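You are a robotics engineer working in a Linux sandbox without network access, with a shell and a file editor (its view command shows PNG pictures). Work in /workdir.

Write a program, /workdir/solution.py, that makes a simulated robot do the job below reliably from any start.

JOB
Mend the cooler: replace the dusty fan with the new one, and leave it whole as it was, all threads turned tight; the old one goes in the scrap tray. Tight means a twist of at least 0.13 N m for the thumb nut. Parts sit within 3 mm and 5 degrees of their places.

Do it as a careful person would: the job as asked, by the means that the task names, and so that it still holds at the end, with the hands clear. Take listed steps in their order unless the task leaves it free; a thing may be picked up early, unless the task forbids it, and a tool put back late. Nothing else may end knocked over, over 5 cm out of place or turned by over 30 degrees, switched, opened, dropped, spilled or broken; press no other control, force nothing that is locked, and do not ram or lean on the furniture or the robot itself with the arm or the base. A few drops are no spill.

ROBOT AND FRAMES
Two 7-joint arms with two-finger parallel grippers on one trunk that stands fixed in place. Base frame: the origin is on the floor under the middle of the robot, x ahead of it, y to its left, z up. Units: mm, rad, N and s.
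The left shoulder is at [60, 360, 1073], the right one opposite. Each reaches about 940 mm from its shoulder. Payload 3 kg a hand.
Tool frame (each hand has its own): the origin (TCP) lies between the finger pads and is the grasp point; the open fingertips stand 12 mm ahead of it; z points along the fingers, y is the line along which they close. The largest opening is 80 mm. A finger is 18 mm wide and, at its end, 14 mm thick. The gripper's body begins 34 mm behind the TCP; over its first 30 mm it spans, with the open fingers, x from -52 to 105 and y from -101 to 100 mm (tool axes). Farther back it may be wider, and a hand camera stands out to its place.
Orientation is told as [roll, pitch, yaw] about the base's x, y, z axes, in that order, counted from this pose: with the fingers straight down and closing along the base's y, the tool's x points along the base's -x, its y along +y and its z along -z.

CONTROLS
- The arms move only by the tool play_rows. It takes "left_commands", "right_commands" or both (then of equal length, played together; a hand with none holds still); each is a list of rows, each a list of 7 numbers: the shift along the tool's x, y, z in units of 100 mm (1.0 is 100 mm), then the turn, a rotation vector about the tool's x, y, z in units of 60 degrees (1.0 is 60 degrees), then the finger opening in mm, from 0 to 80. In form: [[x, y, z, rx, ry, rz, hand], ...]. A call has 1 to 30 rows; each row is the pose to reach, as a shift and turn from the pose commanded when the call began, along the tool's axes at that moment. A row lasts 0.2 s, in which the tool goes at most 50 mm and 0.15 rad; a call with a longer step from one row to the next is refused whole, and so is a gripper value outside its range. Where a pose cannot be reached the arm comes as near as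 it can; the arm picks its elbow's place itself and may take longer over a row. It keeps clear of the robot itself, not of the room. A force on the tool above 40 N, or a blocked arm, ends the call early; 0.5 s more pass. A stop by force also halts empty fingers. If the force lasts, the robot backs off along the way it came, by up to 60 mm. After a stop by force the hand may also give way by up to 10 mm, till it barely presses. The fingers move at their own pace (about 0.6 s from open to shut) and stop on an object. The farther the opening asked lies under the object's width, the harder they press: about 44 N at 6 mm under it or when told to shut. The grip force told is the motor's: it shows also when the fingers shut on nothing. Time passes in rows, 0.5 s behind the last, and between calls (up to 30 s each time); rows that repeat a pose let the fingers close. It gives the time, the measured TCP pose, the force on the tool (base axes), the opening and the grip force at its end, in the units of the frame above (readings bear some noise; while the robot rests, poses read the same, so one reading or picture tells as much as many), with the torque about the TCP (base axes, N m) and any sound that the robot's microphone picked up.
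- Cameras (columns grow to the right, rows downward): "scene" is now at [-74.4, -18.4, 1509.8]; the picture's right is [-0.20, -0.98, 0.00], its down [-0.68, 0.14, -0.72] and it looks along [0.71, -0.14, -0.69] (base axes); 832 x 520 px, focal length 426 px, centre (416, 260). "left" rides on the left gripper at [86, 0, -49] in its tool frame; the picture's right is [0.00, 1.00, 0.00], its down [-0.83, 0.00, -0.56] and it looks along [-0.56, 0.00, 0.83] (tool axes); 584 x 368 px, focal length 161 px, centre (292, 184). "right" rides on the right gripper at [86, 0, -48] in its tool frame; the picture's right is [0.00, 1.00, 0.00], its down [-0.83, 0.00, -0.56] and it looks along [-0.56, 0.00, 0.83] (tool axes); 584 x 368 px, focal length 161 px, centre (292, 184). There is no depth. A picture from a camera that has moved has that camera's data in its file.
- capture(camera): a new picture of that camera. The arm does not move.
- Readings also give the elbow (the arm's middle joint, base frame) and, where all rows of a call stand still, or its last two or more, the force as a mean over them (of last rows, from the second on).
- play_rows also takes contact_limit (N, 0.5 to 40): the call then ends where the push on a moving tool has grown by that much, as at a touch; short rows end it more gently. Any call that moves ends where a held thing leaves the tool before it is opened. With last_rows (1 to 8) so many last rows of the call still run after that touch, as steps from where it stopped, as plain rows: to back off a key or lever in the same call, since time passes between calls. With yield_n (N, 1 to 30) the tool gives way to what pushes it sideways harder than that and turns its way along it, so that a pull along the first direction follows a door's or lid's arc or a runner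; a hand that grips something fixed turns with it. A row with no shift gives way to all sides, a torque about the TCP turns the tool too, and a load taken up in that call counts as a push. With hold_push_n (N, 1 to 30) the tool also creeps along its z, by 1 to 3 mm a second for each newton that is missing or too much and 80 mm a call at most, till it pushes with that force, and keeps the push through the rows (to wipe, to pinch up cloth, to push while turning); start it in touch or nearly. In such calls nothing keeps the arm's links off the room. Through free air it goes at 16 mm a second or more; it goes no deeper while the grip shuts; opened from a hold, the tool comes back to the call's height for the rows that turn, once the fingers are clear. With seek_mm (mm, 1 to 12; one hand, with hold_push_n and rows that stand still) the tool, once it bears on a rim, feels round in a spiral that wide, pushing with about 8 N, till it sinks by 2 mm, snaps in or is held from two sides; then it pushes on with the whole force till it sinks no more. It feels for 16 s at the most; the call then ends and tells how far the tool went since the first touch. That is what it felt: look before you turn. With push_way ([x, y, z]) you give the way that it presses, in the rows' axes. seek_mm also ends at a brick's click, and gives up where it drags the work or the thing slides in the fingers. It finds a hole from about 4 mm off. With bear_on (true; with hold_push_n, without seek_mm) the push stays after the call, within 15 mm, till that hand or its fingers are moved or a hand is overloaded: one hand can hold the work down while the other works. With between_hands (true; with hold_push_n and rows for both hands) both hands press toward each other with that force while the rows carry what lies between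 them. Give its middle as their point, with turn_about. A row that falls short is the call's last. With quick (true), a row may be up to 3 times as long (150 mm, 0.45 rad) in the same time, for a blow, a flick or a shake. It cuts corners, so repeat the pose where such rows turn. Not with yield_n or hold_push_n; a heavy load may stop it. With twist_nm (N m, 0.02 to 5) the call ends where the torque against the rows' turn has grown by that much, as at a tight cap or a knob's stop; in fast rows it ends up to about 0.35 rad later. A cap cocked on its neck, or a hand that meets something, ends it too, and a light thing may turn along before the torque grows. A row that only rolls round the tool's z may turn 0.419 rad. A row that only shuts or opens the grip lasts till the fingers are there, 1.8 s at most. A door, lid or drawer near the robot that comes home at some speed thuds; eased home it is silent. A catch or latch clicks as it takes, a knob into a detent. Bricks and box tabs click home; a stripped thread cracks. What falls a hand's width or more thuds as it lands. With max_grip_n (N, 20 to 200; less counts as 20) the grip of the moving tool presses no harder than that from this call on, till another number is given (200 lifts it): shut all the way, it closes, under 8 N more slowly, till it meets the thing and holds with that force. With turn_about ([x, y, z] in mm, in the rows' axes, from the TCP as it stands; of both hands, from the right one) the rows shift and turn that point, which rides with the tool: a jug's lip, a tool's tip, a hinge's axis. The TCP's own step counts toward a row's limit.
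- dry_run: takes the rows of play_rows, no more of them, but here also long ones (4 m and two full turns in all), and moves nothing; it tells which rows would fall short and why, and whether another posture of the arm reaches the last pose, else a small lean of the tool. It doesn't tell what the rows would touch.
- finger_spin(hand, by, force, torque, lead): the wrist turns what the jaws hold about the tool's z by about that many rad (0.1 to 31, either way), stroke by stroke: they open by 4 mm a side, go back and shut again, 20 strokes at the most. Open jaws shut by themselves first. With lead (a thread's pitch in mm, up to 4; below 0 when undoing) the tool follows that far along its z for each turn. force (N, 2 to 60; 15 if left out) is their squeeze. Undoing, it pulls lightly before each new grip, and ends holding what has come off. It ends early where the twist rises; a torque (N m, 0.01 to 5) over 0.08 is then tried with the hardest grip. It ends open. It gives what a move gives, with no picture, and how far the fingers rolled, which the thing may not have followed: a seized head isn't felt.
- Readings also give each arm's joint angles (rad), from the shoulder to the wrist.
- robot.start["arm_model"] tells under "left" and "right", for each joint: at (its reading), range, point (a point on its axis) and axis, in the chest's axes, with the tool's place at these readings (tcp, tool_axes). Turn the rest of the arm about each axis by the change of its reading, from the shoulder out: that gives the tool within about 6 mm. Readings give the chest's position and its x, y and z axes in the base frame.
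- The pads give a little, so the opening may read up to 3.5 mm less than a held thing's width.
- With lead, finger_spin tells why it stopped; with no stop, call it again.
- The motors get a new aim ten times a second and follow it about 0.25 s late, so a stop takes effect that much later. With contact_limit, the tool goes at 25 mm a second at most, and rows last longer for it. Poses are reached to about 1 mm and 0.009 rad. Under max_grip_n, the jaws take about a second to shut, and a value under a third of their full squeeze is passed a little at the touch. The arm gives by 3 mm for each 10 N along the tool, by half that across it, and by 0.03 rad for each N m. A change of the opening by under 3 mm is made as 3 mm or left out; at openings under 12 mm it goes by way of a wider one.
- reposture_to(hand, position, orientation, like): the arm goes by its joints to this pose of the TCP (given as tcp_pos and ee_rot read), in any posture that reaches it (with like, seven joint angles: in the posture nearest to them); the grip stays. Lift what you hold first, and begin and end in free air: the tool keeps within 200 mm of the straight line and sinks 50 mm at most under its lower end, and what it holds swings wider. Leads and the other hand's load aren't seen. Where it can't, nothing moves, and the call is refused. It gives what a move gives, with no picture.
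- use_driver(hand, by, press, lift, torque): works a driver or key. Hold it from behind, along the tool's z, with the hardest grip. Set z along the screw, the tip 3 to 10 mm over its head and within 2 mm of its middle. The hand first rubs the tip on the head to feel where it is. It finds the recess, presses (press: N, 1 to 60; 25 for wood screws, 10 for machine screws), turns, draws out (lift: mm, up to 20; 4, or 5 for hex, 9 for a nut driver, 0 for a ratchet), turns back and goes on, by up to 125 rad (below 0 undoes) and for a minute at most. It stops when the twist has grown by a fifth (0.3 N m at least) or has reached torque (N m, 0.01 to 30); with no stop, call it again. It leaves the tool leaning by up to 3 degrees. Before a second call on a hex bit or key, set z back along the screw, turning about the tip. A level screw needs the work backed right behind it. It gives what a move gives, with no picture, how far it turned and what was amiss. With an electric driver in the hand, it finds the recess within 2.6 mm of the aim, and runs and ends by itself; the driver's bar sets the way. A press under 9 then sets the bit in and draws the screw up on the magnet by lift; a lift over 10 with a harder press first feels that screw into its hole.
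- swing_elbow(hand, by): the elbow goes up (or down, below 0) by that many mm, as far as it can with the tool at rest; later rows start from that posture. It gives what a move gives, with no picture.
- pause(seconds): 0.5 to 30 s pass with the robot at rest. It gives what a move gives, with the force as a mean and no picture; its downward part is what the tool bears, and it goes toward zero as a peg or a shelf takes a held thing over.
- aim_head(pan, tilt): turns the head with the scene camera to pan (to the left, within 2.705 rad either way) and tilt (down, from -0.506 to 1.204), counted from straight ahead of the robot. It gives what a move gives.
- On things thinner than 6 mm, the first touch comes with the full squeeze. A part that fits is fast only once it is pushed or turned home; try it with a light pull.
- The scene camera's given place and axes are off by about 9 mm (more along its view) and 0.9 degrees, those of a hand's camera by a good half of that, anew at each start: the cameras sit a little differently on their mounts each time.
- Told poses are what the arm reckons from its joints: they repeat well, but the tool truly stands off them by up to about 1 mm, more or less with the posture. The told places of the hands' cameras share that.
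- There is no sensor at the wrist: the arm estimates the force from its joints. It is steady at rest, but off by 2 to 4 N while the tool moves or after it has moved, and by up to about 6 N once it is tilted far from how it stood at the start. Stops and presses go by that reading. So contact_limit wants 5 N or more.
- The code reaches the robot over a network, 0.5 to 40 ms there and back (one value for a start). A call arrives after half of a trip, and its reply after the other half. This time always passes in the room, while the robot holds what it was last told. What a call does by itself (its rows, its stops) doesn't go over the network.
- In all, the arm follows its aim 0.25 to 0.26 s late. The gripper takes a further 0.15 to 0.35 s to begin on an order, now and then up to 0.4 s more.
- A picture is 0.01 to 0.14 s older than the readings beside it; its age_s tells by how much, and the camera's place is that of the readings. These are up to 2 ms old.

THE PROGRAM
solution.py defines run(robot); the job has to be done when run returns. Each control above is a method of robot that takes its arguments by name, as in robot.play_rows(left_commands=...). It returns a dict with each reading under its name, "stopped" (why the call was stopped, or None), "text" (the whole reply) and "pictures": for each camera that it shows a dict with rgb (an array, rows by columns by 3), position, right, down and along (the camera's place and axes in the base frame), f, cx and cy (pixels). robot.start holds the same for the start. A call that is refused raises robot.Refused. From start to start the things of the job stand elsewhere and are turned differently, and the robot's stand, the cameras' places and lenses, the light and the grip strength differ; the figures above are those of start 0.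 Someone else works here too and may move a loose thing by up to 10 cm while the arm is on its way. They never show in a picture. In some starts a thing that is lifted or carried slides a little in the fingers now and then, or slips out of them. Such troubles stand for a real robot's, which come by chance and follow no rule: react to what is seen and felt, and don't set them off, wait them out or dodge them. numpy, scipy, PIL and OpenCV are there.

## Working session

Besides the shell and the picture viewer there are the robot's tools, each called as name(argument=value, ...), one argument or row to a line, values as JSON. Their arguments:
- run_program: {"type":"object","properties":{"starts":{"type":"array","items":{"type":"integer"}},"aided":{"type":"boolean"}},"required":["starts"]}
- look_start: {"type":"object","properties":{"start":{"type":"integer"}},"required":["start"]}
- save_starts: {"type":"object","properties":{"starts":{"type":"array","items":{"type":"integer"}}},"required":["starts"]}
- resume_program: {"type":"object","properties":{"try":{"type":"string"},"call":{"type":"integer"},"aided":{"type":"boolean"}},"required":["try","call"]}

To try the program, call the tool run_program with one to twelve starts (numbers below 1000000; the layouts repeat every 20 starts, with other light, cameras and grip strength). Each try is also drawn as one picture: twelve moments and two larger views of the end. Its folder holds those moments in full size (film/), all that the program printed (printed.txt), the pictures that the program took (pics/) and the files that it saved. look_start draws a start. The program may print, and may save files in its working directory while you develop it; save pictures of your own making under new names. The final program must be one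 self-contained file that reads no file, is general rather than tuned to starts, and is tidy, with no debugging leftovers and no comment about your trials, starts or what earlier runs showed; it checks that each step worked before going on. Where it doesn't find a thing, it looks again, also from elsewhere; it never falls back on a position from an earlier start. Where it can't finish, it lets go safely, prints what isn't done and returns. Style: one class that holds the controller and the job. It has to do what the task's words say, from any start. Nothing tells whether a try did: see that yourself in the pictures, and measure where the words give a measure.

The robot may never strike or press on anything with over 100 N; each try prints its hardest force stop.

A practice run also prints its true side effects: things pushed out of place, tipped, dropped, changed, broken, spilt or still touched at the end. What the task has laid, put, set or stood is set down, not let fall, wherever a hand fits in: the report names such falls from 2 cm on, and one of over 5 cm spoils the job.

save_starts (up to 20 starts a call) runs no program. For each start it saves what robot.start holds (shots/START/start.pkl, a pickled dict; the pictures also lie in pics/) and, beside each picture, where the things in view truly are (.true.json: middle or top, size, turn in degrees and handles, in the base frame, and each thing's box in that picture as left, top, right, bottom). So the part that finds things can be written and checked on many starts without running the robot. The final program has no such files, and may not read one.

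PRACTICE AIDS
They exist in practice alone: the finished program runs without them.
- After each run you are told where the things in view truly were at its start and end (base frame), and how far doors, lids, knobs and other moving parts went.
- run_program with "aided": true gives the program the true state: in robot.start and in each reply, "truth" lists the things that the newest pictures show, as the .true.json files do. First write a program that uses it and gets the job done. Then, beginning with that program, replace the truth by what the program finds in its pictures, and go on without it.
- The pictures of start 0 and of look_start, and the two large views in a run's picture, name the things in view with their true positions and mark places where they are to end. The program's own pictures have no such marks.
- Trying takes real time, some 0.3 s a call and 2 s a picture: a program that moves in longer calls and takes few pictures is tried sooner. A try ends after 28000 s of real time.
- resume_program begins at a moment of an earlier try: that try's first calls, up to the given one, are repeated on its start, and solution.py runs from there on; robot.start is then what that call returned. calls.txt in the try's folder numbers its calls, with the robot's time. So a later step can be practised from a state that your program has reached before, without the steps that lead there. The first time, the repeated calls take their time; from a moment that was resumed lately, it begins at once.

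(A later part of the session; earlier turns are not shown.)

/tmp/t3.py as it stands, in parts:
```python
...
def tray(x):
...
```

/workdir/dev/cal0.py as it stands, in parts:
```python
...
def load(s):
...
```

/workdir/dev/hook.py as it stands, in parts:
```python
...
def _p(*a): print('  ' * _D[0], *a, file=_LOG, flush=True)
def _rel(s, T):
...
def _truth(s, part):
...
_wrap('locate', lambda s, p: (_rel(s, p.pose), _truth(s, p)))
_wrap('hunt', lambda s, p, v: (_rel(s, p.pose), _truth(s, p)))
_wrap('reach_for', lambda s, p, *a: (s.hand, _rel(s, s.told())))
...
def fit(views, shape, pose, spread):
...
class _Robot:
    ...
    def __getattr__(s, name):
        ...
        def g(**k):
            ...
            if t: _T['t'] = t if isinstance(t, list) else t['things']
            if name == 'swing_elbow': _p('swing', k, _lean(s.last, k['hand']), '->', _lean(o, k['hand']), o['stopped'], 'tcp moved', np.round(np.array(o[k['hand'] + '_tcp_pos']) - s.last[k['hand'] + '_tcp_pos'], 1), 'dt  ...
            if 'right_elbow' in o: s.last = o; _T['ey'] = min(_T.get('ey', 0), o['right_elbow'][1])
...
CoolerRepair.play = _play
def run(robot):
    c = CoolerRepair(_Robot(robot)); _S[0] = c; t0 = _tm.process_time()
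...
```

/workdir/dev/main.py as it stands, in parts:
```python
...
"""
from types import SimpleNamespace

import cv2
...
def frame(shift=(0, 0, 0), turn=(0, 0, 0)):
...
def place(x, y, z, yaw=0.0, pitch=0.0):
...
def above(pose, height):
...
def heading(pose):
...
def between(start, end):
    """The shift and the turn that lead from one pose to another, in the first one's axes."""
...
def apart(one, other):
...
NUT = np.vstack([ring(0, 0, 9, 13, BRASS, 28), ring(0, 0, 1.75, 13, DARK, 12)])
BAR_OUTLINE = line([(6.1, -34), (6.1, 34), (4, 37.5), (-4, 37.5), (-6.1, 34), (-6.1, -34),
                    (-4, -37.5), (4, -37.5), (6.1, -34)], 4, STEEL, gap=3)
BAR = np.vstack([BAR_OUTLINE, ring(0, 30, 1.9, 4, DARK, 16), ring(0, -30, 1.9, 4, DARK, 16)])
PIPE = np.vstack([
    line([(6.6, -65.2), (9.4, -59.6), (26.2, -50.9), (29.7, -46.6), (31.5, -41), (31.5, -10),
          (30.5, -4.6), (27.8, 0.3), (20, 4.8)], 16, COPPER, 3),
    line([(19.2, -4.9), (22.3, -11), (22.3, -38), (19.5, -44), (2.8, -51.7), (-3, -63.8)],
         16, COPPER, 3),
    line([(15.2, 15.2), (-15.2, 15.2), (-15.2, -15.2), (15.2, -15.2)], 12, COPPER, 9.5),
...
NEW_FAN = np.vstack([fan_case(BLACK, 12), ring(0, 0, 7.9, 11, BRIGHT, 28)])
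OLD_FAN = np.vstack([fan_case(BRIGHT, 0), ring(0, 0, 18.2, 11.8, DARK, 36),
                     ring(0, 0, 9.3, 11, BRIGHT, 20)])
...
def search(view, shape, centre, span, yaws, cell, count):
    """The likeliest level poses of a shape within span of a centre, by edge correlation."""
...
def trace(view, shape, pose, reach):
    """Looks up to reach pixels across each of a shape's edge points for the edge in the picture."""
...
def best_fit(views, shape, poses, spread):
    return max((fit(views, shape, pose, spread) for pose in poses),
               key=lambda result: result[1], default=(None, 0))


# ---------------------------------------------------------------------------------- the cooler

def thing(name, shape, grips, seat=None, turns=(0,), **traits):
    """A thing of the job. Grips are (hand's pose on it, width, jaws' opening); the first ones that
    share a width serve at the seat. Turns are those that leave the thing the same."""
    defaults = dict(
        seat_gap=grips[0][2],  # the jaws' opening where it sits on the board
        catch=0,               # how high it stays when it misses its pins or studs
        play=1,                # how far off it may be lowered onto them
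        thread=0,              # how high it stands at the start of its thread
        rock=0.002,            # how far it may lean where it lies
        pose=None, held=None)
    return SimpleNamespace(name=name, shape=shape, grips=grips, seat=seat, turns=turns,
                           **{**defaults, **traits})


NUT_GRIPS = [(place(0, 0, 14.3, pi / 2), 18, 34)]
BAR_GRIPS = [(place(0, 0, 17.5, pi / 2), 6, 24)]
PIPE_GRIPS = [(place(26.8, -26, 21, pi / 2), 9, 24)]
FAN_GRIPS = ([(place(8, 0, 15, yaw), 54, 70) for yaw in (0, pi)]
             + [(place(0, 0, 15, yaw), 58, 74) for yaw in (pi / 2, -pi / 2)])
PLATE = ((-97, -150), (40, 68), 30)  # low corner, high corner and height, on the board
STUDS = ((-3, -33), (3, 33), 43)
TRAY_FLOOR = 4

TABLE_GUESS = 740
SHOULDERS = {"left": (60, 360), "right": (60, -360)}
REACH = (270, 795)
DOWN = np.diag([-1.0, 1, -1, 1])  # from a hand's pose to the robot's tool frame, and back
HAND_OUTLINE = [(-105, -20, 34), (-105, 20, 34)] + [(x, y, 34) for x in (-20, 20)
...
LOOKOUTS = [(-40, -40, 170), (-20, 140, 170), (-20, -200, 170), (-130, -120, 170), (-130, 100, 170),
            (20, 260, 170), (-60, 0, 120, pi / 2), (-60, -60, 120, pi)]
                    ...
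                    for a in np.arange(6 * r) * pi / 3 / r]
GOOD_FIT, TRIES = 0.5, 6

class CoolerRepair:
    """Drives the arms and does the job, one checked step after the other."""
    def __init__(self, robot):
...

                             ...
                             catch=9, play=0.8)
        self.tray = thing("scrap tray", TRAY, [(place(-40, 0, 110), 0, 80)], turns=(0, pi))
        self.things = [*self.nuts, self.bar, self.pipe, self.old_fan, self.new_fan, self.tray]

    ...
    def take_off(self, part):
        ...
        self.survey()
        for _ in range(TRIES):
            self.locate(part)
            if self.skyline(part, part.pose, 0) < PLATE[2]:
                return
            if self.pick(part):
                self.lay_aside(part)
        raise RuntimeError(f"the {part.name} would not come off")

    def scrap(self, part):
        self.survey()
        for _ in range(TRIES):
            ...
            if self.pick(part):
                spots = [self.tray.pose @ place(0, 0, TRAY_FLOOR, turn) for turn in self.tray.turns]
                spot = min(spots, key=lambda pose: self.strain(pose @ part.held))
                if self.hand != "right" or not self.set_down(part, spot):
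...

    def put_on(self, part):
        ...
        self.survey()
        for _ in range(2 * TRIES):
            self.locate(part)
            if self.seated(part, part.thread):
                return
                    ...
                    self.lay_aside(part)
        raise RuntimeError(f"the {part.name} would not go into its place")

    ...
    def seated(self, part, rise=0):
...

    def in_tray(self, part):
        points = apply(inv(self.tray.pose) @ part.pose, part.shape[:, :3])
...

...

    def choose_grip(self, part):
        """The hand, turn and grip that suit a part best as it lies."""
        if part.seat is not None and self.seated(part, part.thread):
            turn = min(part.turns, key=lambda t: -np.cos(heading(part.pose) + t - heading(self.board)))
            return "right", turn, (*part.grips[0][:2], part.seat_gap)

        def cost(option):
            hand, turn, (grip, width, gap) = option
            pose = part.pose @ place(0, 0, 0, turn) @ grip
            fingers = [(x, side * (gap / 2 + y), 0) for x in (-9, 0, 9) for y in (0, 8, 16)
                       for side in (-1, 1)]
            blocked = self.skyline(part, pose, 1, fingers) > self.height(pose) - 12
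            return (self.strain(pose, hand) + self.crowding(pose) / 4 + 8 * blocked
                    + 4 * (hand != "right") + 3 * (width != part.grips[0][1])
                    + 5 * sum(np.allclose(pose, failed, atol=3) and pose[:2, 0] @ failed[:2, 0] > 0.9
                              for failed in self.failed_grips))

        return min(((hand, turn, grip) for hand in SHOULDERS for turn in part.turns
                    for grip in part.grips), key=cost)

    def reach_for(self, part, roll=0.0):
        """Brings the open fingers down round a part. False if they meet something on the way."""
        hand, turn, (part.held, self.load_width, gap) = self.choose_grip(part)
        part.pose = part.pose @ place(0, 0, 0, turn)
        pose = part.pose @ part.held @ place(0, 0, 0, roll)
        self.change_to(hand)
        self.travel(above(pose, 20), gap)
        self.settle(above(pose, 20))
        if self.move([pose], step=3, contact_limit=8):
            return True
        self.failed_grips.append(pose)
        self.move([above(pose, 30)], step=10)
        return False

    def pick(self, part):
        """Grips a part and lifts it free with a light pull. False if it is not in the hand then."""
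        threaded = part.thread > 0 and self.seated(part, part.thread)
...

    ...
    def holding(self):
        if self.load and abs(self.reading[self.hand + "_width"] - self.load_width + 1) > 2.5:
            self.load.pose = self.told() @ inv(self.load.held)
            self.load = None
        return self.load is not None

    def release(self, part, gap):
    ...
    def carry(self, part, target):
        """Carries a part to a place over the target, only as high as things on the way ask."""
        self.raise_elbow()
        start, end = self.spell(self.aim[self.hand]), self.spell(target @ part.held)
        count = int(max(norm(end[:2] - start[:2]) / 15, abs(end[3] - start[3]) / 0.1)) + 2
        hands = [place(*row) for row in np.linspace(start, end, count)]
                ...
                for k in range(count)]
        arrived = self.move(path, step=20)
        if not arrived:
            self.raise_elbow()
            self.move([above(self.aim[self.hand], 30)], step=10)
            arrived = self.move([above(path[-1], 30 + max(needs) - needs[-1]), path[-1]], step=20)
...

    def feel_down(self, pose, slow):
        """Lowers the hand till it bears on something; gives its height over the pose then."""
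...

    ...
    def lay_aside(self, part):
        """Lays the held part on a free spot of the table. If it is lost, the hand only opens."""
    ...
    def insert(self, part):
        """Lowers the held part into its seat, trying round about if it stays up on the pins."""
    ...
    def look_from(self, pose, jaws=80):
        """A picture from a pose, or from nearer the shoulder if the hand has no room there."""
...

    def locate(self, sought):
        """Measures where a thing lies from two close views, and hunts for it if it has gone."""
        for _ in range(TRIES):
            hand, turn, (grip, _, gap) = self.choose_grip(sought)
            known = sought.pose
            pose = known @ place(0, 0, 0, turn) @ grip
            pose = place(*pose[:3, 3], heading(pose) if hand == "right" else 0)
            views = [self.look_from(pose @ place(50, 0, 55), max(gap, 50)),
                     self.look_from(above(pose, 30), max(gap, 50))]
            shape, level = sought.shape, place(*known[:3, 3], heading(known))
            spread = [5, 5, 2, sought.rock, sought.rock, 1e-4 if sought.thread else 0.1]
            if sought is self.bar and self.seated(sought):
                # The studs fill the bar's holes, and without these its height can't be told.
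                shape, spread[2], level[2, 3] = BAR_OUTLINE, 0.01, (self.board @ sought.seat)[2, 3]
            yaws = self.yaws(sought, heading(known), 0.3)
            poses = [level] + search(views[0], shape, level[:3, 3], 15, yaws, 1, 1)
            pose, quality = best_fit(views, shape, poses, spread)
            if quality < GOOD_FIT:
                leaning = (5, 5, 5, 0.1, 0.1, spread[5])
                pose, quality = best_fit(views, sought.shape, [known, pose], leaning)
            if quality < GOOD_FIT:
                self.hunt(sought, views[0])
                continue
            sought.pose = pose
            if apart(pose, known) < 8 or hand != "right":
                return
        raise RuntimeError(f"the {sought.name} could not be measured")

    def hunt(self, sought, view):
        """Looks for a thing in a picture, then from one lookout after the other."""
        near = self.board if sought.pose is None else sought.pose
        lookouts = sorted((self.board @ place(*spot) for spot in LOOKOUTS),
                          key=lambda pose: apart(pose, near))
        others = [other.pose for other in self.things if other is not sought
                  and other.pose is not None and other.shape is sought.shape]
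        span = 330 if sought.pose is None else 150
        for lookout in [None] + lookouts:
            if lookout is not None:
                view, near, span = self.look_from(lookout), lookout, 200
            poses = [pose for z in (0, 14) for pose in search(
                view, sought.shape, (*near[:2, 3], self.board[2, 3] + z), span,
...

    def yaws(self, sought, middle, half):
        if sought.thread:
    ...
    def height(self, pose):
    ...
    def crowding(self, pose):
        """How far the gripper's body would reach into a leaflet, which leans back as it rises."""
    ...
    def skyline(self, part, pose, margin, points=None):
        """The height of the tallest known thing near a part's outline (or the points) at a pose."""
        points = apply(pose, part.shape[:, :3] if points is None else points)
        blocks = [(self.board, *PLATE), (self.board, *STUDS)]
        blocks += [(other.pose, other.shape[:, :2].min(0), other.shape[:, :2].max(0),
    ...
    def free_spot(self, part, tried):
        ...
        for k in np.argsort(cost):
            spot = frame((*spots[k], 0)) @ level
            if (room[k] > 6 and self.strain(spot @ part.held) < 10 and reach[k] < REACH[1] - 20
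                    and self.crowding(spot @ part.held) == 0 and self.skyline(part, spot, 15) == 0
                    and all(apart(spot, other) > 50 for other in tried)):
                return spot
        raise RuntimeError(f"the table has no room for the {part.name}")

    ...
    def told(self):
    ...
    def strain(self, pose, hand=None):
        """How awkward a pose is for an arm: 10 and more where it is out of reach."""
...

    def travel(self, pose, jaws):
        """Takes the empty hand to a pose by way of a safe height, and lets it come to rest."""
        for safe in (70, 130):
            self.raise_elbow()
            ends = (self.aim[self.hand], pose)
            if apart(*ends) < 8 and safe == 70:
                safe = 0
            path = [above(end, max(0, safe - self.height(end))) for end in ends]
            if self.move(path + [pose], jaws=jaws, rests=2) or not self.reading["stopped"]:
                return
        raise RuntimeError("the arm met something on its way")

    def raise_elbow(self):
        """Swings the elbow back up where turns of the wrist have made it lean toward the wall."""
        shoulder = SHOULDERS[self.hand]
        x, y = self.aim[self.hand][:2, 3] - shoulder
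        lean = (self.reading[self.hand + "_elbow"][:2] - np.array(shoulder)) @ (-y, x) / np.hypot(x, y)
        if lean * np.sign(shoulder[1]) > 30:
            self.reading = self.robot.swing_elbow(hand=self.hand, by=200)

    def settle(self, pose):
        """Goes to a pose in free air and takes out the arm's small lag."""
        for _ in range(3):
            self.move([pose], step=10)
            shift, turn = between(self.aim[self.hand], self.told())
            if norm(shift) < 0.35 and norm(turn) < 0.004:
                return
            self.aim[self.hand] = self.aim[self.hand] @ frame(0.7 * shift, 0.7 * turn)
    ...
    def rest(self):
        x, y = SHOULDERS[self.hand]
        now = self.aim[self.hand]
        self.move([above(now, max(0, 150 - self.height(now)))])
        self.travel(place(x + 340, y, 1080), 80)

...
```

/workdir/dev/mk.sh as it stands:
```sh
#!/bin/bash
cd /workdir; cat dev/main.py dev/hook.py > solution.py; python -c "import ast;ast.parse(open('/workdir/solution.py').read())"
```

```bash
cd /workdir && python - <<'E'
s=open('dev/main.py').read()
def rep(a,b):
    global s
    assert s.count(a)==1,(a,s.count(a))
    s=s.replace(a,b)
def block(a,b,new):
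    global s
    i=s.index(a); j=s.index(b,i); s=s[:i]+new+s[j:]
rep('from types import SimpleNamespace\n','from itertools import product\nfrom types import SimpleNamespace\n')
rep('''               key=lambda result: result[1], default=(None, 0))
''','''               key=lambda result: result[1], default=(None, 0))


def fit_leaning(views, shape, pose, spin):
    """Fits a thing that may lean and lie higher or lower than a pose that the first view gave."""
    ray = views[0].camera[:3, 3] - pose[:3, 3]
    trials = [frame(ray / ray[2] * rise) @ pose @ frame(turn=(roll, pitch, 0))
              for rise, roll, pitch in product(range(-18, 19, 3), *[(0, -0.12, 0.12, -0.27, 0.27)] * 2)]
    trials.sort(key=lambda trial: -sum(trace(view, shape[::2], trial, 2).quality for view in views))
    return best_fit(views, shape, trials[:6], (5, 5, 5, 0.1, 0.1, spin))
''')
block('def thing(','TRAY_FLOOR = 4','''def thing(name, shape, grips, seat=None, turns=(0,), **traits):
    """A thing of the job. Grips are (hand's pose on it, width); those as wide as the first one
    serve at the seat. Turns are those that leave the thing the same."""
    defaults = dict(
        seat_gap=80,  # the jaws' opening where it sits on the board
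        catch=0,      # how high it stays when it misses its pins or studs
        play=1,       # how far off it may be lowered onto them
        thread=0,     # how high it stands at the start of its thread
        rock=0.002,   # how far it may lean where it lies
        pose=None, held=None)
    return SimpleNamespace(name=name, shape=shape, grips=grips, seat=seat, turns=turns,
                           **{**defaults, **traits})


NUT_GRIPS = [(place(0, 0, 14.3, pi / 2), 18)]
BAR_GRIPS = [(place(0, 0, 17.5, pi / 2), 6), (place(0, 0, 17.5), 24)]
PIPE_GRIPS = [(place(26.8, -26, 21, pi / 2), 9), (place(26.8, -26, 21, -pi / 2), 9),
              (place(2, -94, 17), 54.6), (place(2, -94, 17, pi), 54.6)]
FAN_GRIPS = ([(place(8, 0, 15, yaw), 54) for yaw in (0, pi)]
             + [(place(0, 0, 15, yaw), 58) for yaw in (pi / 2, -pi / 2)])

# What stands fixed on the table, as low corner, high corner and height in the board's frame: the
# base plate, the circuit board, its memory slot, its ports, the fan's pins and the studs.
FIXTURES = [((-96, -154), (40, 69), 5), ((-86, -131), (30, 57), 15), ((-74, -31), (-46, 47), 20),
            ((-41, 41), (17, 60), 22), ((-64, -120), (-55, -68), 27), ((-3, -33), (3, 33), 43)]
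''')
rep('''REACH = (270, 795)
''','''RESTS = {"left": (400, 400, 1080), "right": (500, -290, 1050)}
REACH = (270, 795)
''')
rep('GOOD_FIT, TRIES = 0.5, 6','GOOD_FIT, SURE_FIT, TRIES = 0.5, 0.63, 10')
rep('[(place(-40, 0, 110), 0, 80)]','[(place(-40, 0, 110), 64)]')
rep('self.skyline(part, part.pose, 0) < PLATE[2]:','self.lies_free(part):')
rep('''                spots = [self.tray.pose @ place(0, 0, TRAY_FLOOR, turn) for turn in self.tray.turns]
''','''                spots = [self.tray.pose @ place(0, 0, TRAY_FLOOR, turn - heading(part.held))
                         for turn in self.tray.turns]
''')
block('        for _ in range(2 * TRIES):\n            self.locate(part)\n            if self.seated(part, part.thread)','        raise RuntimeError(f"the {part.name} would not go into','''        for _ in range(TRIES):
            self.locate(part)
            if self.seated(part, part.thread):
                return
            lay_flat = self.lies_free(part)
            if self.pick(part):
                fit_grip = lay_flat and self.hand == "right" and self.load_width == part.grips[0][1]
                if not (fit_grip and self.insert(part)):
                    self.lay_aside(part)
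''')
rep('''    def in_tray(self, part):''','''    def lies_free(self, part):
        return self.skyline(part, part.pose, 0) == 0

    def in_tray(self, part):''')
block('    def choose_grip(','    def pick(','''    def choose_grip(self, part):
        """The hand, turn, grip, width and opening that suit a part best as it lies."""
        if part.seat is not None and self.seated(part, part.thread):
            turn = min(part.turns, key=lambda t: -np.cos(heading(part.pose) + t - heading(self.board)))
            return "right", turn, *part.grips[0], part.seat_gap

        options = []
        for hand, turn, (grip, width), spare, lift in product(SHOULDERS, part.turns, part.grips,
                                                              (16, 7), (0, 3.5)):
            grip, gap = above(grip, lift), width + spare
            pose = part.pose @ place(0, 0, 0, turn) @ grip
            fingers = list(product(range(-9, 10, 6), np.outer((-1, 1), gap / 2 + np.arange(0, 16, 5)).flat, [0]))
            clash = max(0, self.skyline(part, pose, 1, fingers) + 12 - self.height(pose))
            failures = sum(gap == tried and norm(np.multiply(between(pose, failed), [[1], [6]])) < 2.5
                           for failed, tried in self.failed_grips)
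            cost = (self.strain(pose, hand) + 15 * (hand != "right") + self.crowding(pose) / 4
                    + 6 * (clash > 0) + clash / 10 + 8 * failures
                    + 2.5 * (width != part.grips[0][1]) + (spare < 16) + lift / 2)
            options.append((cost, hand, turn, grip, width, gap))
        return min(options, key=lambda option: option[0])[1:]

    def reach_for(self, part, roll=0.0):
        """Brings the open fingers down round a part. False if they meet something on the way."""
        hand, turn, part.held, self.load_width, gap = self.choose_grip(part)
        part.pose = part.pose @ place(0, 0, 0, turn)
        pose = part.pose @ part.held @ place(0, 0, 0, roll)
        self.change_to(hand)
        self.travel(above(pose, 20), gap)
        self.settle(above(pose, 20))
        if self.move([pose], step=3, contact_limit=8):
            return True
        self.failed_grips.append((pose, gap))
        self.move([above(pose, 30)], step=10)
        return False

''')
rep('''                return True
        self.release(part, gap)
        return False
''','''                return True
        self.failed_grips.append((part.pose @ part.held, gap))
        self.release(part, gap)
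        return False
''')
rep('''            self.load.pose = self.told() @ inv(self.load.held)
            self.load = None
''','''            part, self.load = self.load, None
            pose = self.told() @ inv(part.held)
            part.pose = above(pose, min(0, self.skyline(part, pose, 0) - self.height(pose)))
''')
rep('''ask."""
        self.raise_elbow()
''','''ask."""
''')
block('        arrived = self.move(path, step=20)','    def feel_down','''        arrived = self.move(path, step=20)
        return self.holding() and arrived

''')
block('    def locate(','    def yaws(','''    def locate(self, sought):
        """Measures where a thing lies from two close views, and hunts for it if it has gone."""
        ruled_out = []
        for attempt in range(TRIES):
            hand, turn, grip, _, gap = self.choose_grip(sought)
            pose = sought.pose @ place(0, 0, 0, turn) @ grip
            pose = place(*pose[:3, 3], heading(pose) if hand == "right" else 0)
            views = [self.look_from(pose @ place(50, 0, 55), max(gap, 50)),
                     self.look_from(above(pose, 30), max(gap, 50))]
            pose, quality = self.measure(sought, views)
            if quality > GOOD_FIT:
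                shifted, sought.pose = apart(pose, sought.pose) > 8, pose
                if not shifted or hand != "right":
                    return
            else:
                ruled_out += [sought.pose] * (attempt > 0)
                self.hunt(sought, views[0], ruled_out)
        raise RuntimeError(f"the {sought.name} could not be measured")

    def measure(self, sought, views):
        """Fits a thing near its known place: level if that is borne out, else leaning."""
        shape, level = sought.shape, place(*sought.pose[:3, 3], heading(sought.pose))
        spread = [5, 5, 2, sought.rock, sought.rock, 1e-4 if sought.thread else 0.1]
        if sought is self.bar and self.seated(sought):
            # The studs fill the bar's holes, and without these its height can't be told.
            shape, spread[2], level[2, 3] = BAR_OUTLINE, 0.01, (self.board @ sought.seat)[2, 3]
        yaws = self.yaws(sought, heading(level), 0.3)
        found = search(views[0], shape, level[:3, 3], 12, yaws, 1, 1)[0]
        pose, quality = best_fit(views, shape, [level, found], spread)
        if quality < SURE_FIT:
            leaning, leaning_quality = fit_leaning(views, sought.shape, found, spread[5])
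            if leaning_quality > quality + 0.08:
                return leaning, leaning_quality
        return pose, quality

    def hunt(self, sought, view, ruled_out=()):
        """Looks for a thing in a picture, then from one lookout after the other."""
        near, span = (self.board, 330) if sought.pose is None else (sought.pose, 130)
        lookouts = sorted((self.board @ place(*spot) for spot in LOOKOUTS),
                          key=lambda pose: apart(pose, near))
        twins = [other.pose for other in self.things
                 if other is not sought and other.shape is sought.shape]
        spread, best = (5, 5, 0.1, 0.002, 0.002, 1e-4 if sought.thread else 0.1), (None, 0)
        for count, lookout in enumerate([None] + lookouts):
            if lookout is not None:
                view, near, span = self.look_from(lookout), lookout, 200
            poses = [pose for z in (0, 14, 26) for pose in search(
                view, sought.shape, (*near[:2, 3], self.board[2, 3] + z), span,
                self.yaws(sought, 0, pi), max(1.5, span / 130), 3)
                if all(apart(pose, other) > 12 for other in (*twins, *ruled_out))]
            best = max(best, best_fit([view], sought.shape, poses, spread), key=lambda r: r[1])
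            if best[1] > 0.75 - 0.05 * count:
                sought.pose = best[0]
                return
        raise RuntimeError(f"the {sought.name} is not in sight")

''')
rep('blocks = [(self.board, *PLATE), (self.board, *STUDS)]','blocks = [(self.board, *fixture) for fixture in FIXTURES]')
rep('''            spot = frame((*spots[k], 0)) @ level
            if (room[k] > 6 and self.strain(spot @ part.held) < 10 and reach[k] < REACH[1] - 20
                    and self.crowding(spot @ part.held) == 0 and self.skyline(part, spot, 15) == 0
''','''            spot = frame((*spots[k], 0)) @ level
            hand = spot @ part.held
            if (room[k] > 6 and self.strain(hand) < 10 and reach[k] < REACH[1] - 20
                    and hand[1, 3] > SHOULDERS["right"][1] + 30
                    and self.crowding(hand) == 0 and self.skyline(part, spot, 15) == 0
''')
block('    def travel(','    def settle(','''    def travel(self, pose, jaws):
        """Takes the empty hand to a pose by way of a safe height, and lets it come to rest."""
        for safe in (70, 130):
            start = self.aim[self.hand]
            if safe > 70 or apart(start, pose) > 8 or np.cos(heading(start) - heading(pose)) < 0.7:
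                path = [above(end, max(0, safe - self.height(end))) for end in (start, pose)]
                if not self.move(path, jaws=jaws) and self.reading["stopped"]:
                    continue
                self.right_elbow()
            if self.move([pose], jaws=jaws, rests=2) or not self.reading["stopped"]:
                return
        raise RuntimeError("the arm met something on its way")

    def right_elbow(self):
        """Sets the elbow upright again where turns of the wrist have made it lean aside."""
        pose, joints = self.aim[self.hand], self.reading[self.hand + "_joint angles"]
        x, y = pose[:2, 3] - SHOULDERS[self.hand]
        elbow = np.subtract(self.reading[self.hand + "_elbow"][:2], SHOULDERS[self.hand])
        if abs(elbow @ (-y, x)) > 25 * np.hypot(x, y):
            bearing = np.arctan2(y, x)
            upright = [bearing, joints[1], 0, joints[3], 0, joints[5], bearing - self.spell(pose)[3]]
            with suppress(self.robot.Refused):
                self.reading = self.robot.reposture_to(
                    hand=self.hand, position=pose[:3, 3].tolist(), like=list(map(float, upright)),
                    orientation=Rotation.from_matrix(pose[:3, :3]).as_euler("xyz").tolist())

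''')
rep('from itertools','from contextlib import suppress\nfrom itertools')
rep('''        x, y = SHOULDERS[self.hand]
        now = self.aim[self.hand]
''','''        now = self.aim[self.hand]
''')
rep('place(x + 340, y, 1080)','place(*RESTS[self.hand])')
s=s.replace('right_elbow()','raise_elbow()').replace('def right_elbow','def raise_elbow')
open('dev/main.py','w').write(s)

h=open('dev/hook.py').read()
h=h.replace("if name == 'swing_elbow': _p('swing', k, ","if name == 'reposture_to': _p('swing', ")
h=h.replace("def run(robot):",'''_DROP = {}; _RNG = np.random.default_rng(int(_tm.time() * 1000) % 2**31); _move0 = CoolerRepair.move; _carry0 = CoolerRepair.carry; _C = [None]
def _carry(s, part, target):
    key = (part.name, s.height(target) > 10)
    _C[0] = INJECT and _DROP.get(key, 0) < 1 and key
    try: return _carry0(s, part, target)
    finally: _C[0] = None
def _move(s, poses, step=45, **k):
    if not _C[0] or len(poses) < 5: return _move0(s, poses, step, **k)
    key, _C[0] = _C[0], None; _DROP[key] = _DROP.get(key, 0) + 1; play = s.play
    def cut(steps, **k):
        n = int(_RNG.integers(2, max(3, len(steps) - 2))); steps = [(p, j if i < n else s.load_width + 8) for i, (p, j) in enumerate(steps[:n + 2])]
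        play(steps); s.set_jaws(0); _p('!! DROP', key, _rel(s, steps[n][0] @ inv(s.load.held))); s.robot.capture(camera='right'); _p('   truth', _truth(s, s.load)); return False
    s.play = cut
    try: return _move0(s, poses, step, **k)
    finally: del s.play
CoolerRepair.move = _move; CoolerRepair.carry = _carry
def run(robot):''')
h=h.replace("play(steps); s.set_jaws(0);","play(steps); s.reading[s.hand + '_width'] = 0;")
open('dev/hook.py','w').write(h)
open('dev/mk.sh','w').write('''#!/bin/bash
cd /workdir; (cat dev/main.py; echo "INJECT = ${1:-0}"; cat dev/hook.py) > solution.py; python -c "import ast;ast.parse(open('/workdir/solution.py').read())"
''')
E
cat > /tmp/t11.py <<'E'
# false positives in two close views
import sys; sys.path.insert(0,'/workdir/dev')
from off import *
import time
names={'thumb nut':NUT,'clamp bar':BAR,'new fan':NEW_FAN,'dusty fan':OLD_FAN,'heat pipe':PIPE}
for run in ('017_start3','017_start8'):
  L=locates(run)
  for name,S in names.items():
    res=[]
    for l in L[::3]:
        v=l.views[0]; true=[p for n,p in v.poses.items() if name in n and p is not None]+[x.pose for x in L if x.name==name and abs(x.ids[0]-l.ids[0])<4]
        c=l.pose[:3,3]
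        P=[p for z in (0,14,26) for p in search(v,S,(c[0],c[1],l.B[2,3]+z),70,[0] if 'nut' in name else np.arange(-pi,pi,.11),1.5,3) if all(apart(p,t)>25 for t in true)]
        if not P: continue
        spin=1e-4 if 'nut' in name else .1
        p,q=best_fit([v],S,P,(5,5,.1,.002,.002,spin)); p2,q2=fit(l.views,S,p,(5,5,2,.002,.002,spin)); t=time.time(); p3,q3=fit_leaning(l.views,S,p,spin); t=time.time()-t
        res.append((round(q3,2),round(q2,2),round(q,2),l.ids[0],rel(l.B,p3)))
    print(run,name,'t %.1f'%t,'max1 %.2f'%max(r[2] for r in res),[(float(r[0]),float(r[1]),float(r[2]),*r[3:]) for r in sorted(res)[::-1][:2]])
E
python /tmp/t11.py
```

```text
017_start3 thumb nut t 0.3 max1 0.60 [(0.5, 0.11, 0.38, 68, '(-109.16 -66.08 -8.63 | -6.6 -0.2 -2.5)'), (0.48, 0.38, 0.6, 38, '(-33.91 -94.84 11.17 | -5.0 -6.5 0.3)')]
017_start3 clamp bar t 0.4 max1 0.56 [(0.6, 0.14, 0.56, 21, '(-78.20 4.26 9.49 | -1.8 12.2 -178.8)'), (0.47, 0.33, 0.49, 68, '(-79.34 -30.08 10.61 | 0.5 -10.3 0.2)')]
017_start3 new fan t 0.4 max1 0.38 [(0.36, 0.29, 0.38, 57, '(3.67 -1.25 -2.63 | -12.6 -4.5 -89.4)'), (0.32, 0.23, 0.34, 38, '(-25.30 -88.11 -6.08 | 8.1 -3.0 3.5)')]
017_start3 dusty fan t 0.5 max1 0.33 [(0.38, 0.1, 0.33, 68, '(-36.39 -93.99 14.53 | -1.6 0.3 69.9)'), (0.31, 0.03, 0.29, 74, '(-54.97 -74.21 12.11 | 10.4 16.0 179.9)')]
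017_start3 heat pipe t 0.5 max1 0.29 [(0.29, 0.18, 0.26, 12, '(-18.94 -5.70 -0.11 | -12.5 -15.8 66.3)'), (0.25, 0.19, 0.29, 38, '(-2.80 -89.82 9.16 | -11.1 -2.8 -92.3)')]
017_start8 thumb nut t 0.3 max1 0.70 [(0.7, 0.55, 0.7, 94, '(8.82 -268.24 2.20 | -2.6 -8.6 0.1)'), (0.6, 0.57, 0.48, 46, '(8.19 -268.38 2.08 | -1.5 -5.7 -0.0)')]
017_start8 clamp bar t 0.4 max1 0.62 [(0.62, 0.24, 0.55, 64, '(-80.31 12.71 11.50 | 3.3 -10.6 1.6)'), (0.55, 0.44, 0.48, 94, '(13.77 -289.36 1.84 | 2.3 -27.3 87.9)')]
017_start8 new fan t 0.4 max1 0.41 [(0.38, 0.37, 0.32, 87, '(10.44 -5.74 2.66 | -0.1 2.1 90.4)'), (0.37, 0.29, 0.41, 94, '(-21.34 -237.89 12.16 | 5.6 -8.7 91.8)')]
017_start8 dusty fan t 0.5 max1 0.34 [(0.37, 0.4, 0.33, 94, '(22.01 -245.64 5.05 | 6.8 -6.2 91.3)'), (0.34, 0.35, 0.34, 55, '(-36.29 -94.34 13.39 | -1.2 -0.2 58.5)')]
017_start8 heat pipe t 0.5 max1 0.40 [(0.38, 0.3, 0.4, 94, '(22.89 -225.72 16.46 | 4.8 13.6 5.1)'), (0.34, 0.15, 0.38, 46, '(22.43 -225.65 13.72 | 2.8 8.1 3.7)')]
```

```bash
cd /workdir && python - <<'E'
s=open('dev/main.py').read()
def rep(a,b):
    global s
    assert s.count(a)==1,(a,s.count(a))
    s=s.replace(a,b)
rep('''        twins = [other.pose for other in self.things
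                 if other is not sought and other.shape is sought.shape]
''','''        twins = [other.pose for other in (*self.nuts, self.old_fan)
                 if sought in self.nuts and other is not sought]
''')
rep('sought in self.nuts and','sought.thread and')
rep('if leaning_quality > quality + 0.08:','if leaning_quality > max(SURE_FIT, quality + 0.08):')
open('dev/main.py','w').write(s)
E
dev/mk.sh 1; python -m pyflakes dev/main.py 2>/dev/null
```

```text
(no output)
```

run_program(
  starts=[7,14,15,19],
  aided=true,
)

```text
start 7: the program ran to its end; ended at 378 s after 171 calls; force stops 0; side effects: none; picture: runs/019_start7/film.png
truly, at the start (base frame, mm): new fan middle [583.0, 162.0, 746.0], turned -35.0 degrees; copper heat pipe middle [548.0, -131.0, 762.0], turned -90.0 degrees; clamp bar middle [540.0, -78.0, 777.0], turned -90.0 degrees; thumb nut middle [540.0, -48.0, 781.0], turned -90.0 degrees; thumb nut middle [540.0, -108.0, 781.0], turned -90.0 degrees; dusty fan middle [504.0, -172.0, 760.0], turned -90.0 degrees; scrap tray top [547.0, -345.0, 744.0], turned -90.0 degrees; scrap tray middle [547.0, -345.0, 751.0], turned -90.0 degrees; plug block middle [537.0, 265.0, 750.0], turned -82.0 degrees; rubber foot middle [467.0, 265.0, 746.0], turned -81.0 degrees; battery cover middle [487.0, 345.0, 750.0], turned 2.0 degrees; leaflet middle [758.0, -242.0, 873.0], turned -98.0 degrees; rubber foot middle [407.0, 265.0, 746.0], turned -95.0 degrees
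truly, at the end (base frame, mm): new fan middle [583.0, 162.0, 746.0], turned -35.0 degrees; copper heat pipe middle [548.0, -131.0, 762.0], turned -90.0 degrees; clamp bar middle [540.0, -78.0, 777.0], turned -90.0 degrees; thumb nut middle [535.0, 23.0, 746.0], turned -105.0 degrees; thumb nut middle [617.0, -58.0, 746.0], turned 103.0 degrees; dusty fan middle [504.0, -172.0, 760.0], turned -90.0 degrees; scrap tray top [547.0, -345.0, 744.0], turned -90.0 degrees; scrap tray middle [547.0, -345.0, 751.0], turned -90.0 degrees; leaflet middle [758.0, -242.0, 873.0], turned -98.0 degrees; battery cell middle [395.0, 450.0, 753.0], turned -180.0 degrees; battery cover middle [487.0, 345.0, 750.0], turned 2.0 degrees; rubber foot middle [407.0, 265.0, 746.0], turned -95.0 degrees; rubber foot middle [467.0, 265.0, 746.0], turned -81.0 degrees; protection board middle [442.0, 550.0, 753.0], turned -90.0 degrees; plug block middle [537.0, 265.0, 750.0], turned -82.0 degrees; cell holder middle [403.0, 550.0, 745.0], turned -90.0 degrees
                                        ~~~~^^^^^^^
TypeError: <lambda>() takes 3 positional arguments but 4 were given

start 14: the program ran to its end; ended at 360 s after 157 calls; force stops 0; side effects: none; picture: runs/019_start14/film.png
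truly, at the start (base frame, mm): new fan middle [334.0, -219.0, 746.0], turned 15.0 degrees; copper heat pipe middle [498.0, -131.0, 762.0], turned -90.0 degrees; clamp bar middle [490.0, -78.0, 777.0], turned -90.0 degrees; thumb nut middle [490.0, -48.0, 781.0], turned -90.0 degrees; thumb nut middle [490.0, -108.0, 781.0], turned -90.0 degrees; dusty fan middle [454.0, -172.0, 760.0], turned -90.0 degrees; scrap tray top [497.0, -345.0, 744.0], turned -90.0 degrees; scrap tray middle [497.0, -345.0, 751.0], turned -90.0 degrees; leaflet middle [756.0, -68.0, 873.0], turned -94.0 degrees; plug block middle [487.0, 265.0, 750.0], turned -82.0 degrees; rubber foot middle [417.0, 265.0, 746.0], turned -81.0 degrees; rubber foot middle [357.0, 265.0, 746.0], turned -95.0 degrees; battery cover middle [437.0, 345.0, 750.0], turned 2.0 degrees
truly, at the end (base frame, mm): new fan middle [334.0, -219.0, 746.0], turned 15.0 degrees; copper heat pipe middle [498.0, -131.0, 762.0], turned -90.0 degrees; clamp bar middle [490.0, -78.0, 777.0], turned -90.0 degrees; thumb nut middle [490.0, 5.0, 746.0], turned 94.0 degrees; thumb nut middle [544.0, 1.0, 746.0], turned -99.0 degrees; dusty fan middle [454.0, -172.0, 760.0], turned -90.0 degrees; scrap tray top [497.0, -345.0, 744.0], turned -90.0 degrees; leaflet middle [756.0, -68.0, 873.0], turned -94.0 degrees; plug block middle [487.0, 265.0, 750.0], turned -82.0 degrees; rubber foot middle [417.0, 265.0, 746.0], turned -81.0 degrees; rubber foot middle [357.0, 265.0, 746.0], turned -95.0 degrees; battery cover middle [437.0, 345.0, 750.0], turned 2.0 degrees; battery cell middle [345.0, 450.0, 753.0], turned -180.0 degrees; protection board middle [392.0, 550.0, 753.0], turned -90.0 degrees; scrap tray middle [497.0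, -345.0, 751.0], turned -90.0 degrees; cell holder middle [353.0, 550.0, 745.0], turned -90.0 degrees
                                        ~~~~^^^^^^^
TypeError: <lambda>() takes 3 positional arguments but 4 were given

start 15: the program ran to its end; ended at 182 s after 83 calls; force stops 0; side effects: none; picture: runs/019_start15/film.png
truly, at the start (base frame, mm): new fan middle [623.0, -146.0, 746.0], turned 102.0 degrees; copper heat pipe middle [548.0, -181.0, 762.0], turned -90.0 degrees; clamp bar middle [540.0, -128.0, 777.0], turned -90.0 degrees; thumb nut middle [540.0, -98.0, 781.0], turned -90.0 degrees; thumb nut middle [540.0, -158.0, 781.0], turned -90.0 degrees; dusty fan middle [504.0, -222.0, 760.0], turned -90.0 degrees; scrap tray top [547.0, -395.0, 744.0], turned -90.0 degrees; rubber foot middle [407.0, 215.0, 746.0], turned -95.0 degrees; rubber foot middle [467.0, 215.0, 746.0], turned -81.0 degrees; plug block middle [537.0, 215.0, 750.0], turned -82.0 degrees; scrap tray middle [547.0, -395.0, 751.0], turned -90.0 degrees; battery cover middle [487.0, 295.0, 750.0], turned 2.0 degrees
truly, at the end (base frame, mm): new fan middle [623.0, -146.0, 746.0], turned 102.0 degrees; copper heat pipe middle [548.0, -181.0, 762.0], turned -90.0 degrees; clamp bar middle [540.0, -128.0, 777.0], turned -90.0 degrees; thumb nut middle [539.0, -78.0, 766.0], turned -120.0 degrees; thumb nut middle [540.0, -158.0, 781.0], turned -90.0 degrees; dusty fan middle [504.0, -222.0, 760.0], turned -90.0 degrees; scrap tray top [547.0, -395.0, 744.0], turned -90.0 degrees; plug block middle [537.0, 215.0, 750.0], turned -82.0 degrees; rubber foot middle [467.0, 215.0, 746.0], turned -81.0 degrees; rubber foot middle [407.0, 215.0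, 746.0], turned -95.0 degrees; battery cover middle [487.0, 295.0, 750.0], turned 2.0 degrees; battery cell middle [395.0, 400.0, 753.0], turned 180.0 degrees; protection board middle [442.0, 500.0, 753.0], turned -90.0 degrees; cell holder middle [403.0, 500.0, 745.0], turned -90.0 degrees; scrap tray middle [547.0, -395.0, 751.0], turned -90.0 degrees; leaflet middle [834.0, -293.0, 873.0], turned -97.0 degrees
                                        ~~~~^^^^^^^
TypeError: <lambda>() takes 3 positional arguments but 4 were given

start 19: the program ran to its end; ended at 457 s after 250 calls; force stops 0; side effects: none; picture: runs/019_start19/film.png
truly, at the start (base frame, mm): new fan middle [698.0, 60.0, 746.0], turned 24.0 degrees; copper heat pipe middle [548.0, -181.0, 762.0], turned -90.0 degrees; clamp bar middle [540.0, -128.0, 777.0], turned -90.0 degrees; thumb nut middle [540.0, -98.0, 781.0], turned -90.0 degrees; thumb nut middle [540.0, -158.0, 781.0], turned -90.0 degrees; dusty fan middle [504.0, -222.0, 760.0], turned -90.0 degrees; scrap tray top [547.0, -395.0, 744.0], turned -90.0 degrees; plug block middle [537.0, 215.0, 750.0], turned -82.0 degrees; rubber foot middle [467.0, 215.0, 746.0], turned -81.0 degrees; rubber foot middle [407.0, 215.0, 746.0], turned -95.0 degrees; battery cover middle [487.0, 295.0, 750.0], turned 2.0 degrees; scrap tray middle [547.0, -395.0, 751.0], turned -90.0 degrees; battery cell middle [395.0, 400.0, 753.0], turned -180.0 degrees; leaflet middle [759.0, -262.0, 873.0], turned -83.0 degrees
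truly, at the end (base frame, mm): new fan middle [698.0, 60.0, 746.0], turned 24.0 degrees; copper heat pipe middle [548.0, -181.0, 762.0], turned -90.0 degrees; clamp bar middle [599.0, -87.0, 754.0], turned -139.0 degrees; thumb nut middle [539.0, -44.0, 746.0], turned -124.0 degrees; thumb nut middle [490.0, 2.0, 746.0], turned 31.0 degrees; dusty fan middle [504.0, -222.0, 760.0], turned -90.0 degrees; scrap tray top [547.0, -395.0, 744.0], turned -90.0 degrees; scrap tray middle [547.0, -395.0, 751.0], turned -90.0 degrees; leaflet middle [759.0, -262.0, 873.0], turned -83.0 degrees; battery cell middle [395.0, 400.0, 753.0], turned -180.0 degrees; protection board middle [442.0, 500.0, 753.0], turned -90.0 degrees; cell holder middle [403.0, 500.0, 745.0], turned -90.0 degrees; battery cover middle [487.0, 295.0, 750.0], turned 2.0 degrees; rubber foot middle [467.0, 215.0, 746.0], turned -81.0 degrees; plug block middle [537.0, 215.0, 750.0], turned -82.0 degrees; rubber foot middle [407.0, 215.0, 746.0], turned -95.0 degrees
                                        ~~~~^^^^^^^
TypeError: <lambda>() takes 3 positional arguments but 4 were given
```

```bash
cd /workdir && sed -i "s/_wrap('hunt', lambda s, p, v:/_wrap('hunt', lambda s, p, *v:/" dev/hook.py && cat > dev/lg.sh <<'E'
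#!/bin/bash
# condensed log
grep -vE "^ *(fit |> locate|> reach_for|> check_hold|> feel_down|> free_spot|> turn_nut|> pick|< pick True|swing|> set_down|< set_down True|spin|< check_hold True|< reach_for True|< free_spot)" /workdir/runs/$1/log.txt | sed 's/^ *//' | cut -c1-${2:-170}
E
chmod +x dev/lg.sh; for s in 7 14 15 19; do echo == $s; dev/lg.sh 019_start$s | sed -n '/DROP/,$p' | grep -vE "^(File|~|\^|Trace|try|r =|self|action|if |Type|_p|return)" | head -40; done
```

```text
== 7
!! DROP ('left thumb nut', np.False_) (-5.8 76.6 40.5 | -0.0 0.0 0.5)
truth [([-5.0, 101.7, 5.7], -15.0, 0), ([-0.0, -29.3, 40.7], 0.0, 0)]
< set_down False 
< locate  ('(-5.2 100.4 -0.1 | 0.0 0.0 0.0)', [([-5.0, 101.7, 5.7], -15.0, 0), ([-0.0, -29.3, 40.7], 0.0, 0)])
> take_off right thumb nut t=208
< locate  ('(0.2 -30.5 34.8 | 0.0 -0.0 -0.0)', [([-5.0, 101.7, 5.7], -15.0, 0), ([-0.0, -29.3, 40.7], 0.0, 0)])
< pick False 
< locate  ('(0.2 -29.9 37.1 | -0.0 0.0 0.0)', [([-5.0, 101.7, 5.7], -15.0, 0), ([-0.0, -29.3, 43.7], -16.0, 0)])
> lay_aside right thumb nut t=362
!! DROP ('right thumb nut', np.False_) (50.1 25.2 38.0 | -0.0 0.0 -0.0)
truth [([-5.0, 101.7, 5.7], -15.0, 0), ([77.0, 20.7, 5.7], 193.0, 180)]
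< set_down False 
> hunt right thumb nut view [0] t=372

END t 377.6 cpu 8.781470569000001 calls 171 pics 32 elbow y -357.0
== 14
!! DROP ('left thumb nut', np.False_) (0.1 82.5 40.5 | -0.0 0.0 0.2)
truth [([-0.0, 82.2, 5.4], 184.0, 0), ([-0.0, -30.8, 40.4], 0.0, 0)]
< set_down False 
< locate  ('(-0.2 82.4 -0.1 | 0.0 0.0 0.0)', [([-0.0, 82.2, 5.4], 184.0, 0), ([-0.0, -30.8, 40.4], 0.0, 0)])
> take_off right thumb nut t=201
< locate  ('(-0.0 -30.1 33.9 | 0.1 -0.0 -0.0)', [([-0.0, 82.2, 5.4], 184.0, 0), ([-0.0, -30.8, 40.4], 0.0, 0)])
< pick False 
< locate  ('(-0.0 -30.1 38.6 | 0.0 0.0 0.1)', [([-0.0, 82.2, 5.4], 184.0, 0), ([-0.0, -30.8, 44.4], 0.0, 0)])
> lay_aside right thumb nut t=352
!! DROP ('right thumb nut', np.False_) (57.4 84.4 26.0 | 0.0 0.0 0.1)
truth [([-0.0, 82.2, 5.4], 184.0, 0), ([54.0, 78.2, 5.4], -9.0, 0)]
< set_down False 
> hunt right thumb nut view [0] t=360

END t 359.8 cpu 8.545222997 calls 157 pics 29 elbow y -353.9
== 15
!! DROP ('left thumb nut', np.False_) (-0.1 56.6 51.0 | -0.0 0.0 0.0)
truth [([-1.2, 50.3, 26.0], -30.0, 0), ([-0.2, -29.7, 41.0], 0.0, 0)]
< set_down False 
> hunt left thumb nut view [0] t=177

END t 182.2 cpu 8.015298649 calls 83 pics 18 elbow y -354.0
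== 19
!! DROP ('left thumb nut', np.False_) (0.0 82.7 40.5 | 0.0 0.0 0.2)
truth [([-1.9, 83.9, 5.6], -34.0, 0), ([-0.9, -30.1, 40.6], 0.0, 0)]
< set_down False 
< locate  ('(-1.4 84.2 -0.4 | -0.0 0.0 0.3)', [([-1.9, 83.9, 5.6], -34.0, 0), ([-0.9, -30.1, 40.6], 0.0, 0)])
> take_off right thumb nut t=177
< locate  ('(-0.0 -30.1 34.7 | 0.0 -0.0 -0.0)', [([-1.9, 83.9, 5.6], -34.0, 0), ([-0.9, -30.1, 40.6], 0.0, 0)])
> lay_aside right thumb nut t=291
!! DROP ('right thumb nut', np.False_) (-19.1 8.3 51.0 | 0.0 0.0 0.0)
truth [([-1.9, 83.9, 5.6], -34.0, 0), ([-27.9, 21.9, 19.6], 120.0, 0)]
< set_down False 
< locate  ('(-26.9 21.6 14.1 | -0.0 -0.1 0.0)', [([-1.9, 83.9, 5.6], -34.0, 0), ([-27.9, 21.9, 19.6], 120.0, 0)])
< reach_for False ('right', '(-26.9 21.7 58.6 | -0.1 -0.2 0.1)')
< pick False 
< locate  ('(-27.4 21.7 13.5 | 0.0 0.1 0.0)', [([-1.9, 83.9, 5.6], -34.0, 0), ([-27.9, 21.9, 19.6], 120.0, 0)])
< reach_for False ('right', '(-27.5 21.6 57.8 | 0.1 0.1 179.9)')
< pick False 
< locate  ('(-27.2 21.7 14.3 | -0.1 0.0 90.0)', [([-1.9, 83.9, 5.6], -34.0, 0), ([-27.9, 21.9, 19.6], 120.0, 0)])
< reach_for False ('right', '(-27.1 21.6 58.5 | 0.0 0.0 -0.2)')
< pick False 
< locate  ('(-27.1 21.8 13.4 | -0.1 0.1 -90.0)', [([-1.9, 83.9, 5.6], -34.0, 0), ([-27.9, 21.9, 19.6], 120.0, 0)])
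< reach_for False ('right', '(-27.6 22.1 57.0 | 0.2 -0.1 134.9)')
< pick False 
< locate  ('(-26.7 21.7 13.9 | 0.1 0.0 45.0)', [([-1.9, 83.9, 5.6], -34.0, 0), ([-27.9, 21.9, 19.6], 120.0, 0)])
< reach_for False ('right', '(-27.0 21.9 57.7 | 0.2 -0.1 180.0)')
< pick False 
< locate  ('(-27.0 21.3 14.0 | -0.1 -0.0 90.0)', [([-1.9, 83.9, 5.6], -34.0, 0), ([-27.9, 21.9, 19.6], 120.0, 0)])
< reach_for False ('right', '(-27.7 21.3 61.2 | 0.0 -0.1 0.1)')
< pick False 
< locate  ('(-26.7 21.4 13.9 | 0.1 -0.1 -90.0)', [([-1.9, 83.9, 5.6], -34.0, 0), ([-27.9, 21.9, 19.6], 120.0, 0)])
< reach_for False ('right', '(-27.6 21.9 57.8 | 0.2 -0.5 -45.0)')
< pick False 
< locate  ('(-26.7 21.7 14.2 | -0.0 -0.0 -135.0)', [([-1.9, 83.9, 5.6], -34.0, 0), ([-27.9, 21.9, 19.6], 120.0, 0)])
> lay_aside right thumb nut t=413
< feel_down -0.16 ('(-50.1 130.0 18.6 | 0.0 0.0 -179.8)', [-0.1, 1.0, 0.2], 16.8)
< locate  ('(-50.4 130.0 -0.3 | 0.0 -0.1 90.2)', [([-1.9, 83.9, 5.6], -34.0, 0), ([-50.9, 129.9, 5.6], 121.0, 0)])
> take_off clamp bar t=430
< locate  ('(0.7 0.0 30.0 | 0.1 0.0 -0.0)', [([0.1, 0.9, 36.6], 0.0, 0)])
> lay_aside clamp bar t=448
!! DROP ('clamp bar', np.False_) (21.5 35.9 51.0 | 0.1 0.0 -0.0)
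truth [([58.1, 40.9, 13.6], -49.0, 13)]
```

```bash
cd /workdir && sed -n '/take_off right/,/lay_aside/p' runs/019_start14/log.txt | cut -c1-170; sed -n '/take_off right/,/lay_aside/p' runs/019_start7/log.txt | cut -c1-170 | grep -E "turn_nut|check_hold|pick|fit \[[0-9]+\]"; grep -h -A12 "> pick .*nut" runs/017_start{1,3,6,8}/log.txt | grep -E "turn_nut|< pick False"
```

```text
 > take_off right thumb nut t=201
   > locate right thumb nut t=205
     fit [21, 22] (-0.0 -30.1 33.9 | 0.1 -0.0 -0.0) q 0.90
     fit [21, 22] (-0.0 -30.1 33.9 | 0.1 -0.0 -0.0) q 0.90
   < locate  ('(-0.0 -30.1 33.9 | 0.1 -0.0 -0.0)', [([-0.0, 82.2, 5.4], 184.0, 0), ([-0.0, -30.8, 40.4], 0.0, 0)])
   > pick right thumb nut t=212
     > reach_for right thumb nut -0.60 t=212
     < reach_for True ('right', '(-0.1 -30.0 48.4 | -0.2 0.1 55.4)')
     > turn_nut right thumb nut 1 37 t=219
     > check_hold right thumb nut t=317
       fit [23] (-0.0 -30.0 38.3 | 0.3 0.0 0.1) q 0.92
     < check_hold True (17.0, 41.9, '(0.0 -30.0 38.3 | 0.3 0.0 0.1)')
   < pick False 
   > locate right thumb nut t=321
     fit [24, 25] (-0.0 -30.1 38.6 | 0.0 0.0 0.1) q 1.00
     fit [24, 25] (-0.0 -30.1 38.6 | 0.0 0.0 0.0) q 1.00
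   < locate  ('(-0.0 -30.1 38.6 | 0.0 0.0 0.1)', [([-0.0, 82.2, 5.4], 184.0, 0), ([-0.0, -30.8, 44.4], 0.0, 0)])
   > pick right thumb nut t=325
     > reach_for right thumb nut -0.60 t=325
     < reach_for True ('right', '(0.0 -30.2 53.2 | 0.0 0.0 55.6)')
     > turn_nut right thumb nut 1 6 t=332
     > check_hold right thumb nut t=350
       fit [26] (0.2 -29.7 38.3 | 0.0 0.2 0.1) q 0.92
     < check_hold True (16.8, 41.8, '(0.4 -30.1 38.3 | 0.0 0.2 0.1)')
   < pick True 
   > lay_aside right thumb nut t=352
   > pick right thumb nut t=218
     > turn_nut right thumb nut 1 30 t=225
     > check_hold right thumb nut t=304
       fit [25] (0.3 -31.4 38.3 | -0.2 -0.2 -0.3) q 0.85
     < check_hold True (16.8, 48.2, '(0.1 -30.5 38.3 | -0.2 -0.2 -0.3)')
   < pick False 
   > pick right thumb nut t=312
     > turn_nut right thumb nut 1 13 t=319
     > check_hold right thumb nut t=360
       fit [28] (0.6 -30.1 38.3 | -0.1 0.0 -0.0) q 0.93
     < check_hold True (16.8, 47.9, '(0.5 -29.9 38.3 | -0.1 0.0 -0.0)')
   < pick True 
     > turn_nut left thumb nut 1 36 t=50
     > turn_nut right thumb nut 1 37 t=182
     > turn_nut left thumb nut 1 35 t=51
     > turn_nut right thumb nut 1 46 t=175
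     > turn_nut left thumb nut 1 35 t=51
     > turn_nut right thumb nut 1 36 t=186
     > turn_nut left thumb nut 1 36 t=52
   < pick False 
     > turn_nut left thumb nut 1 4 t=160
     > turn_nut right thumb nut 1 35 t=206
```

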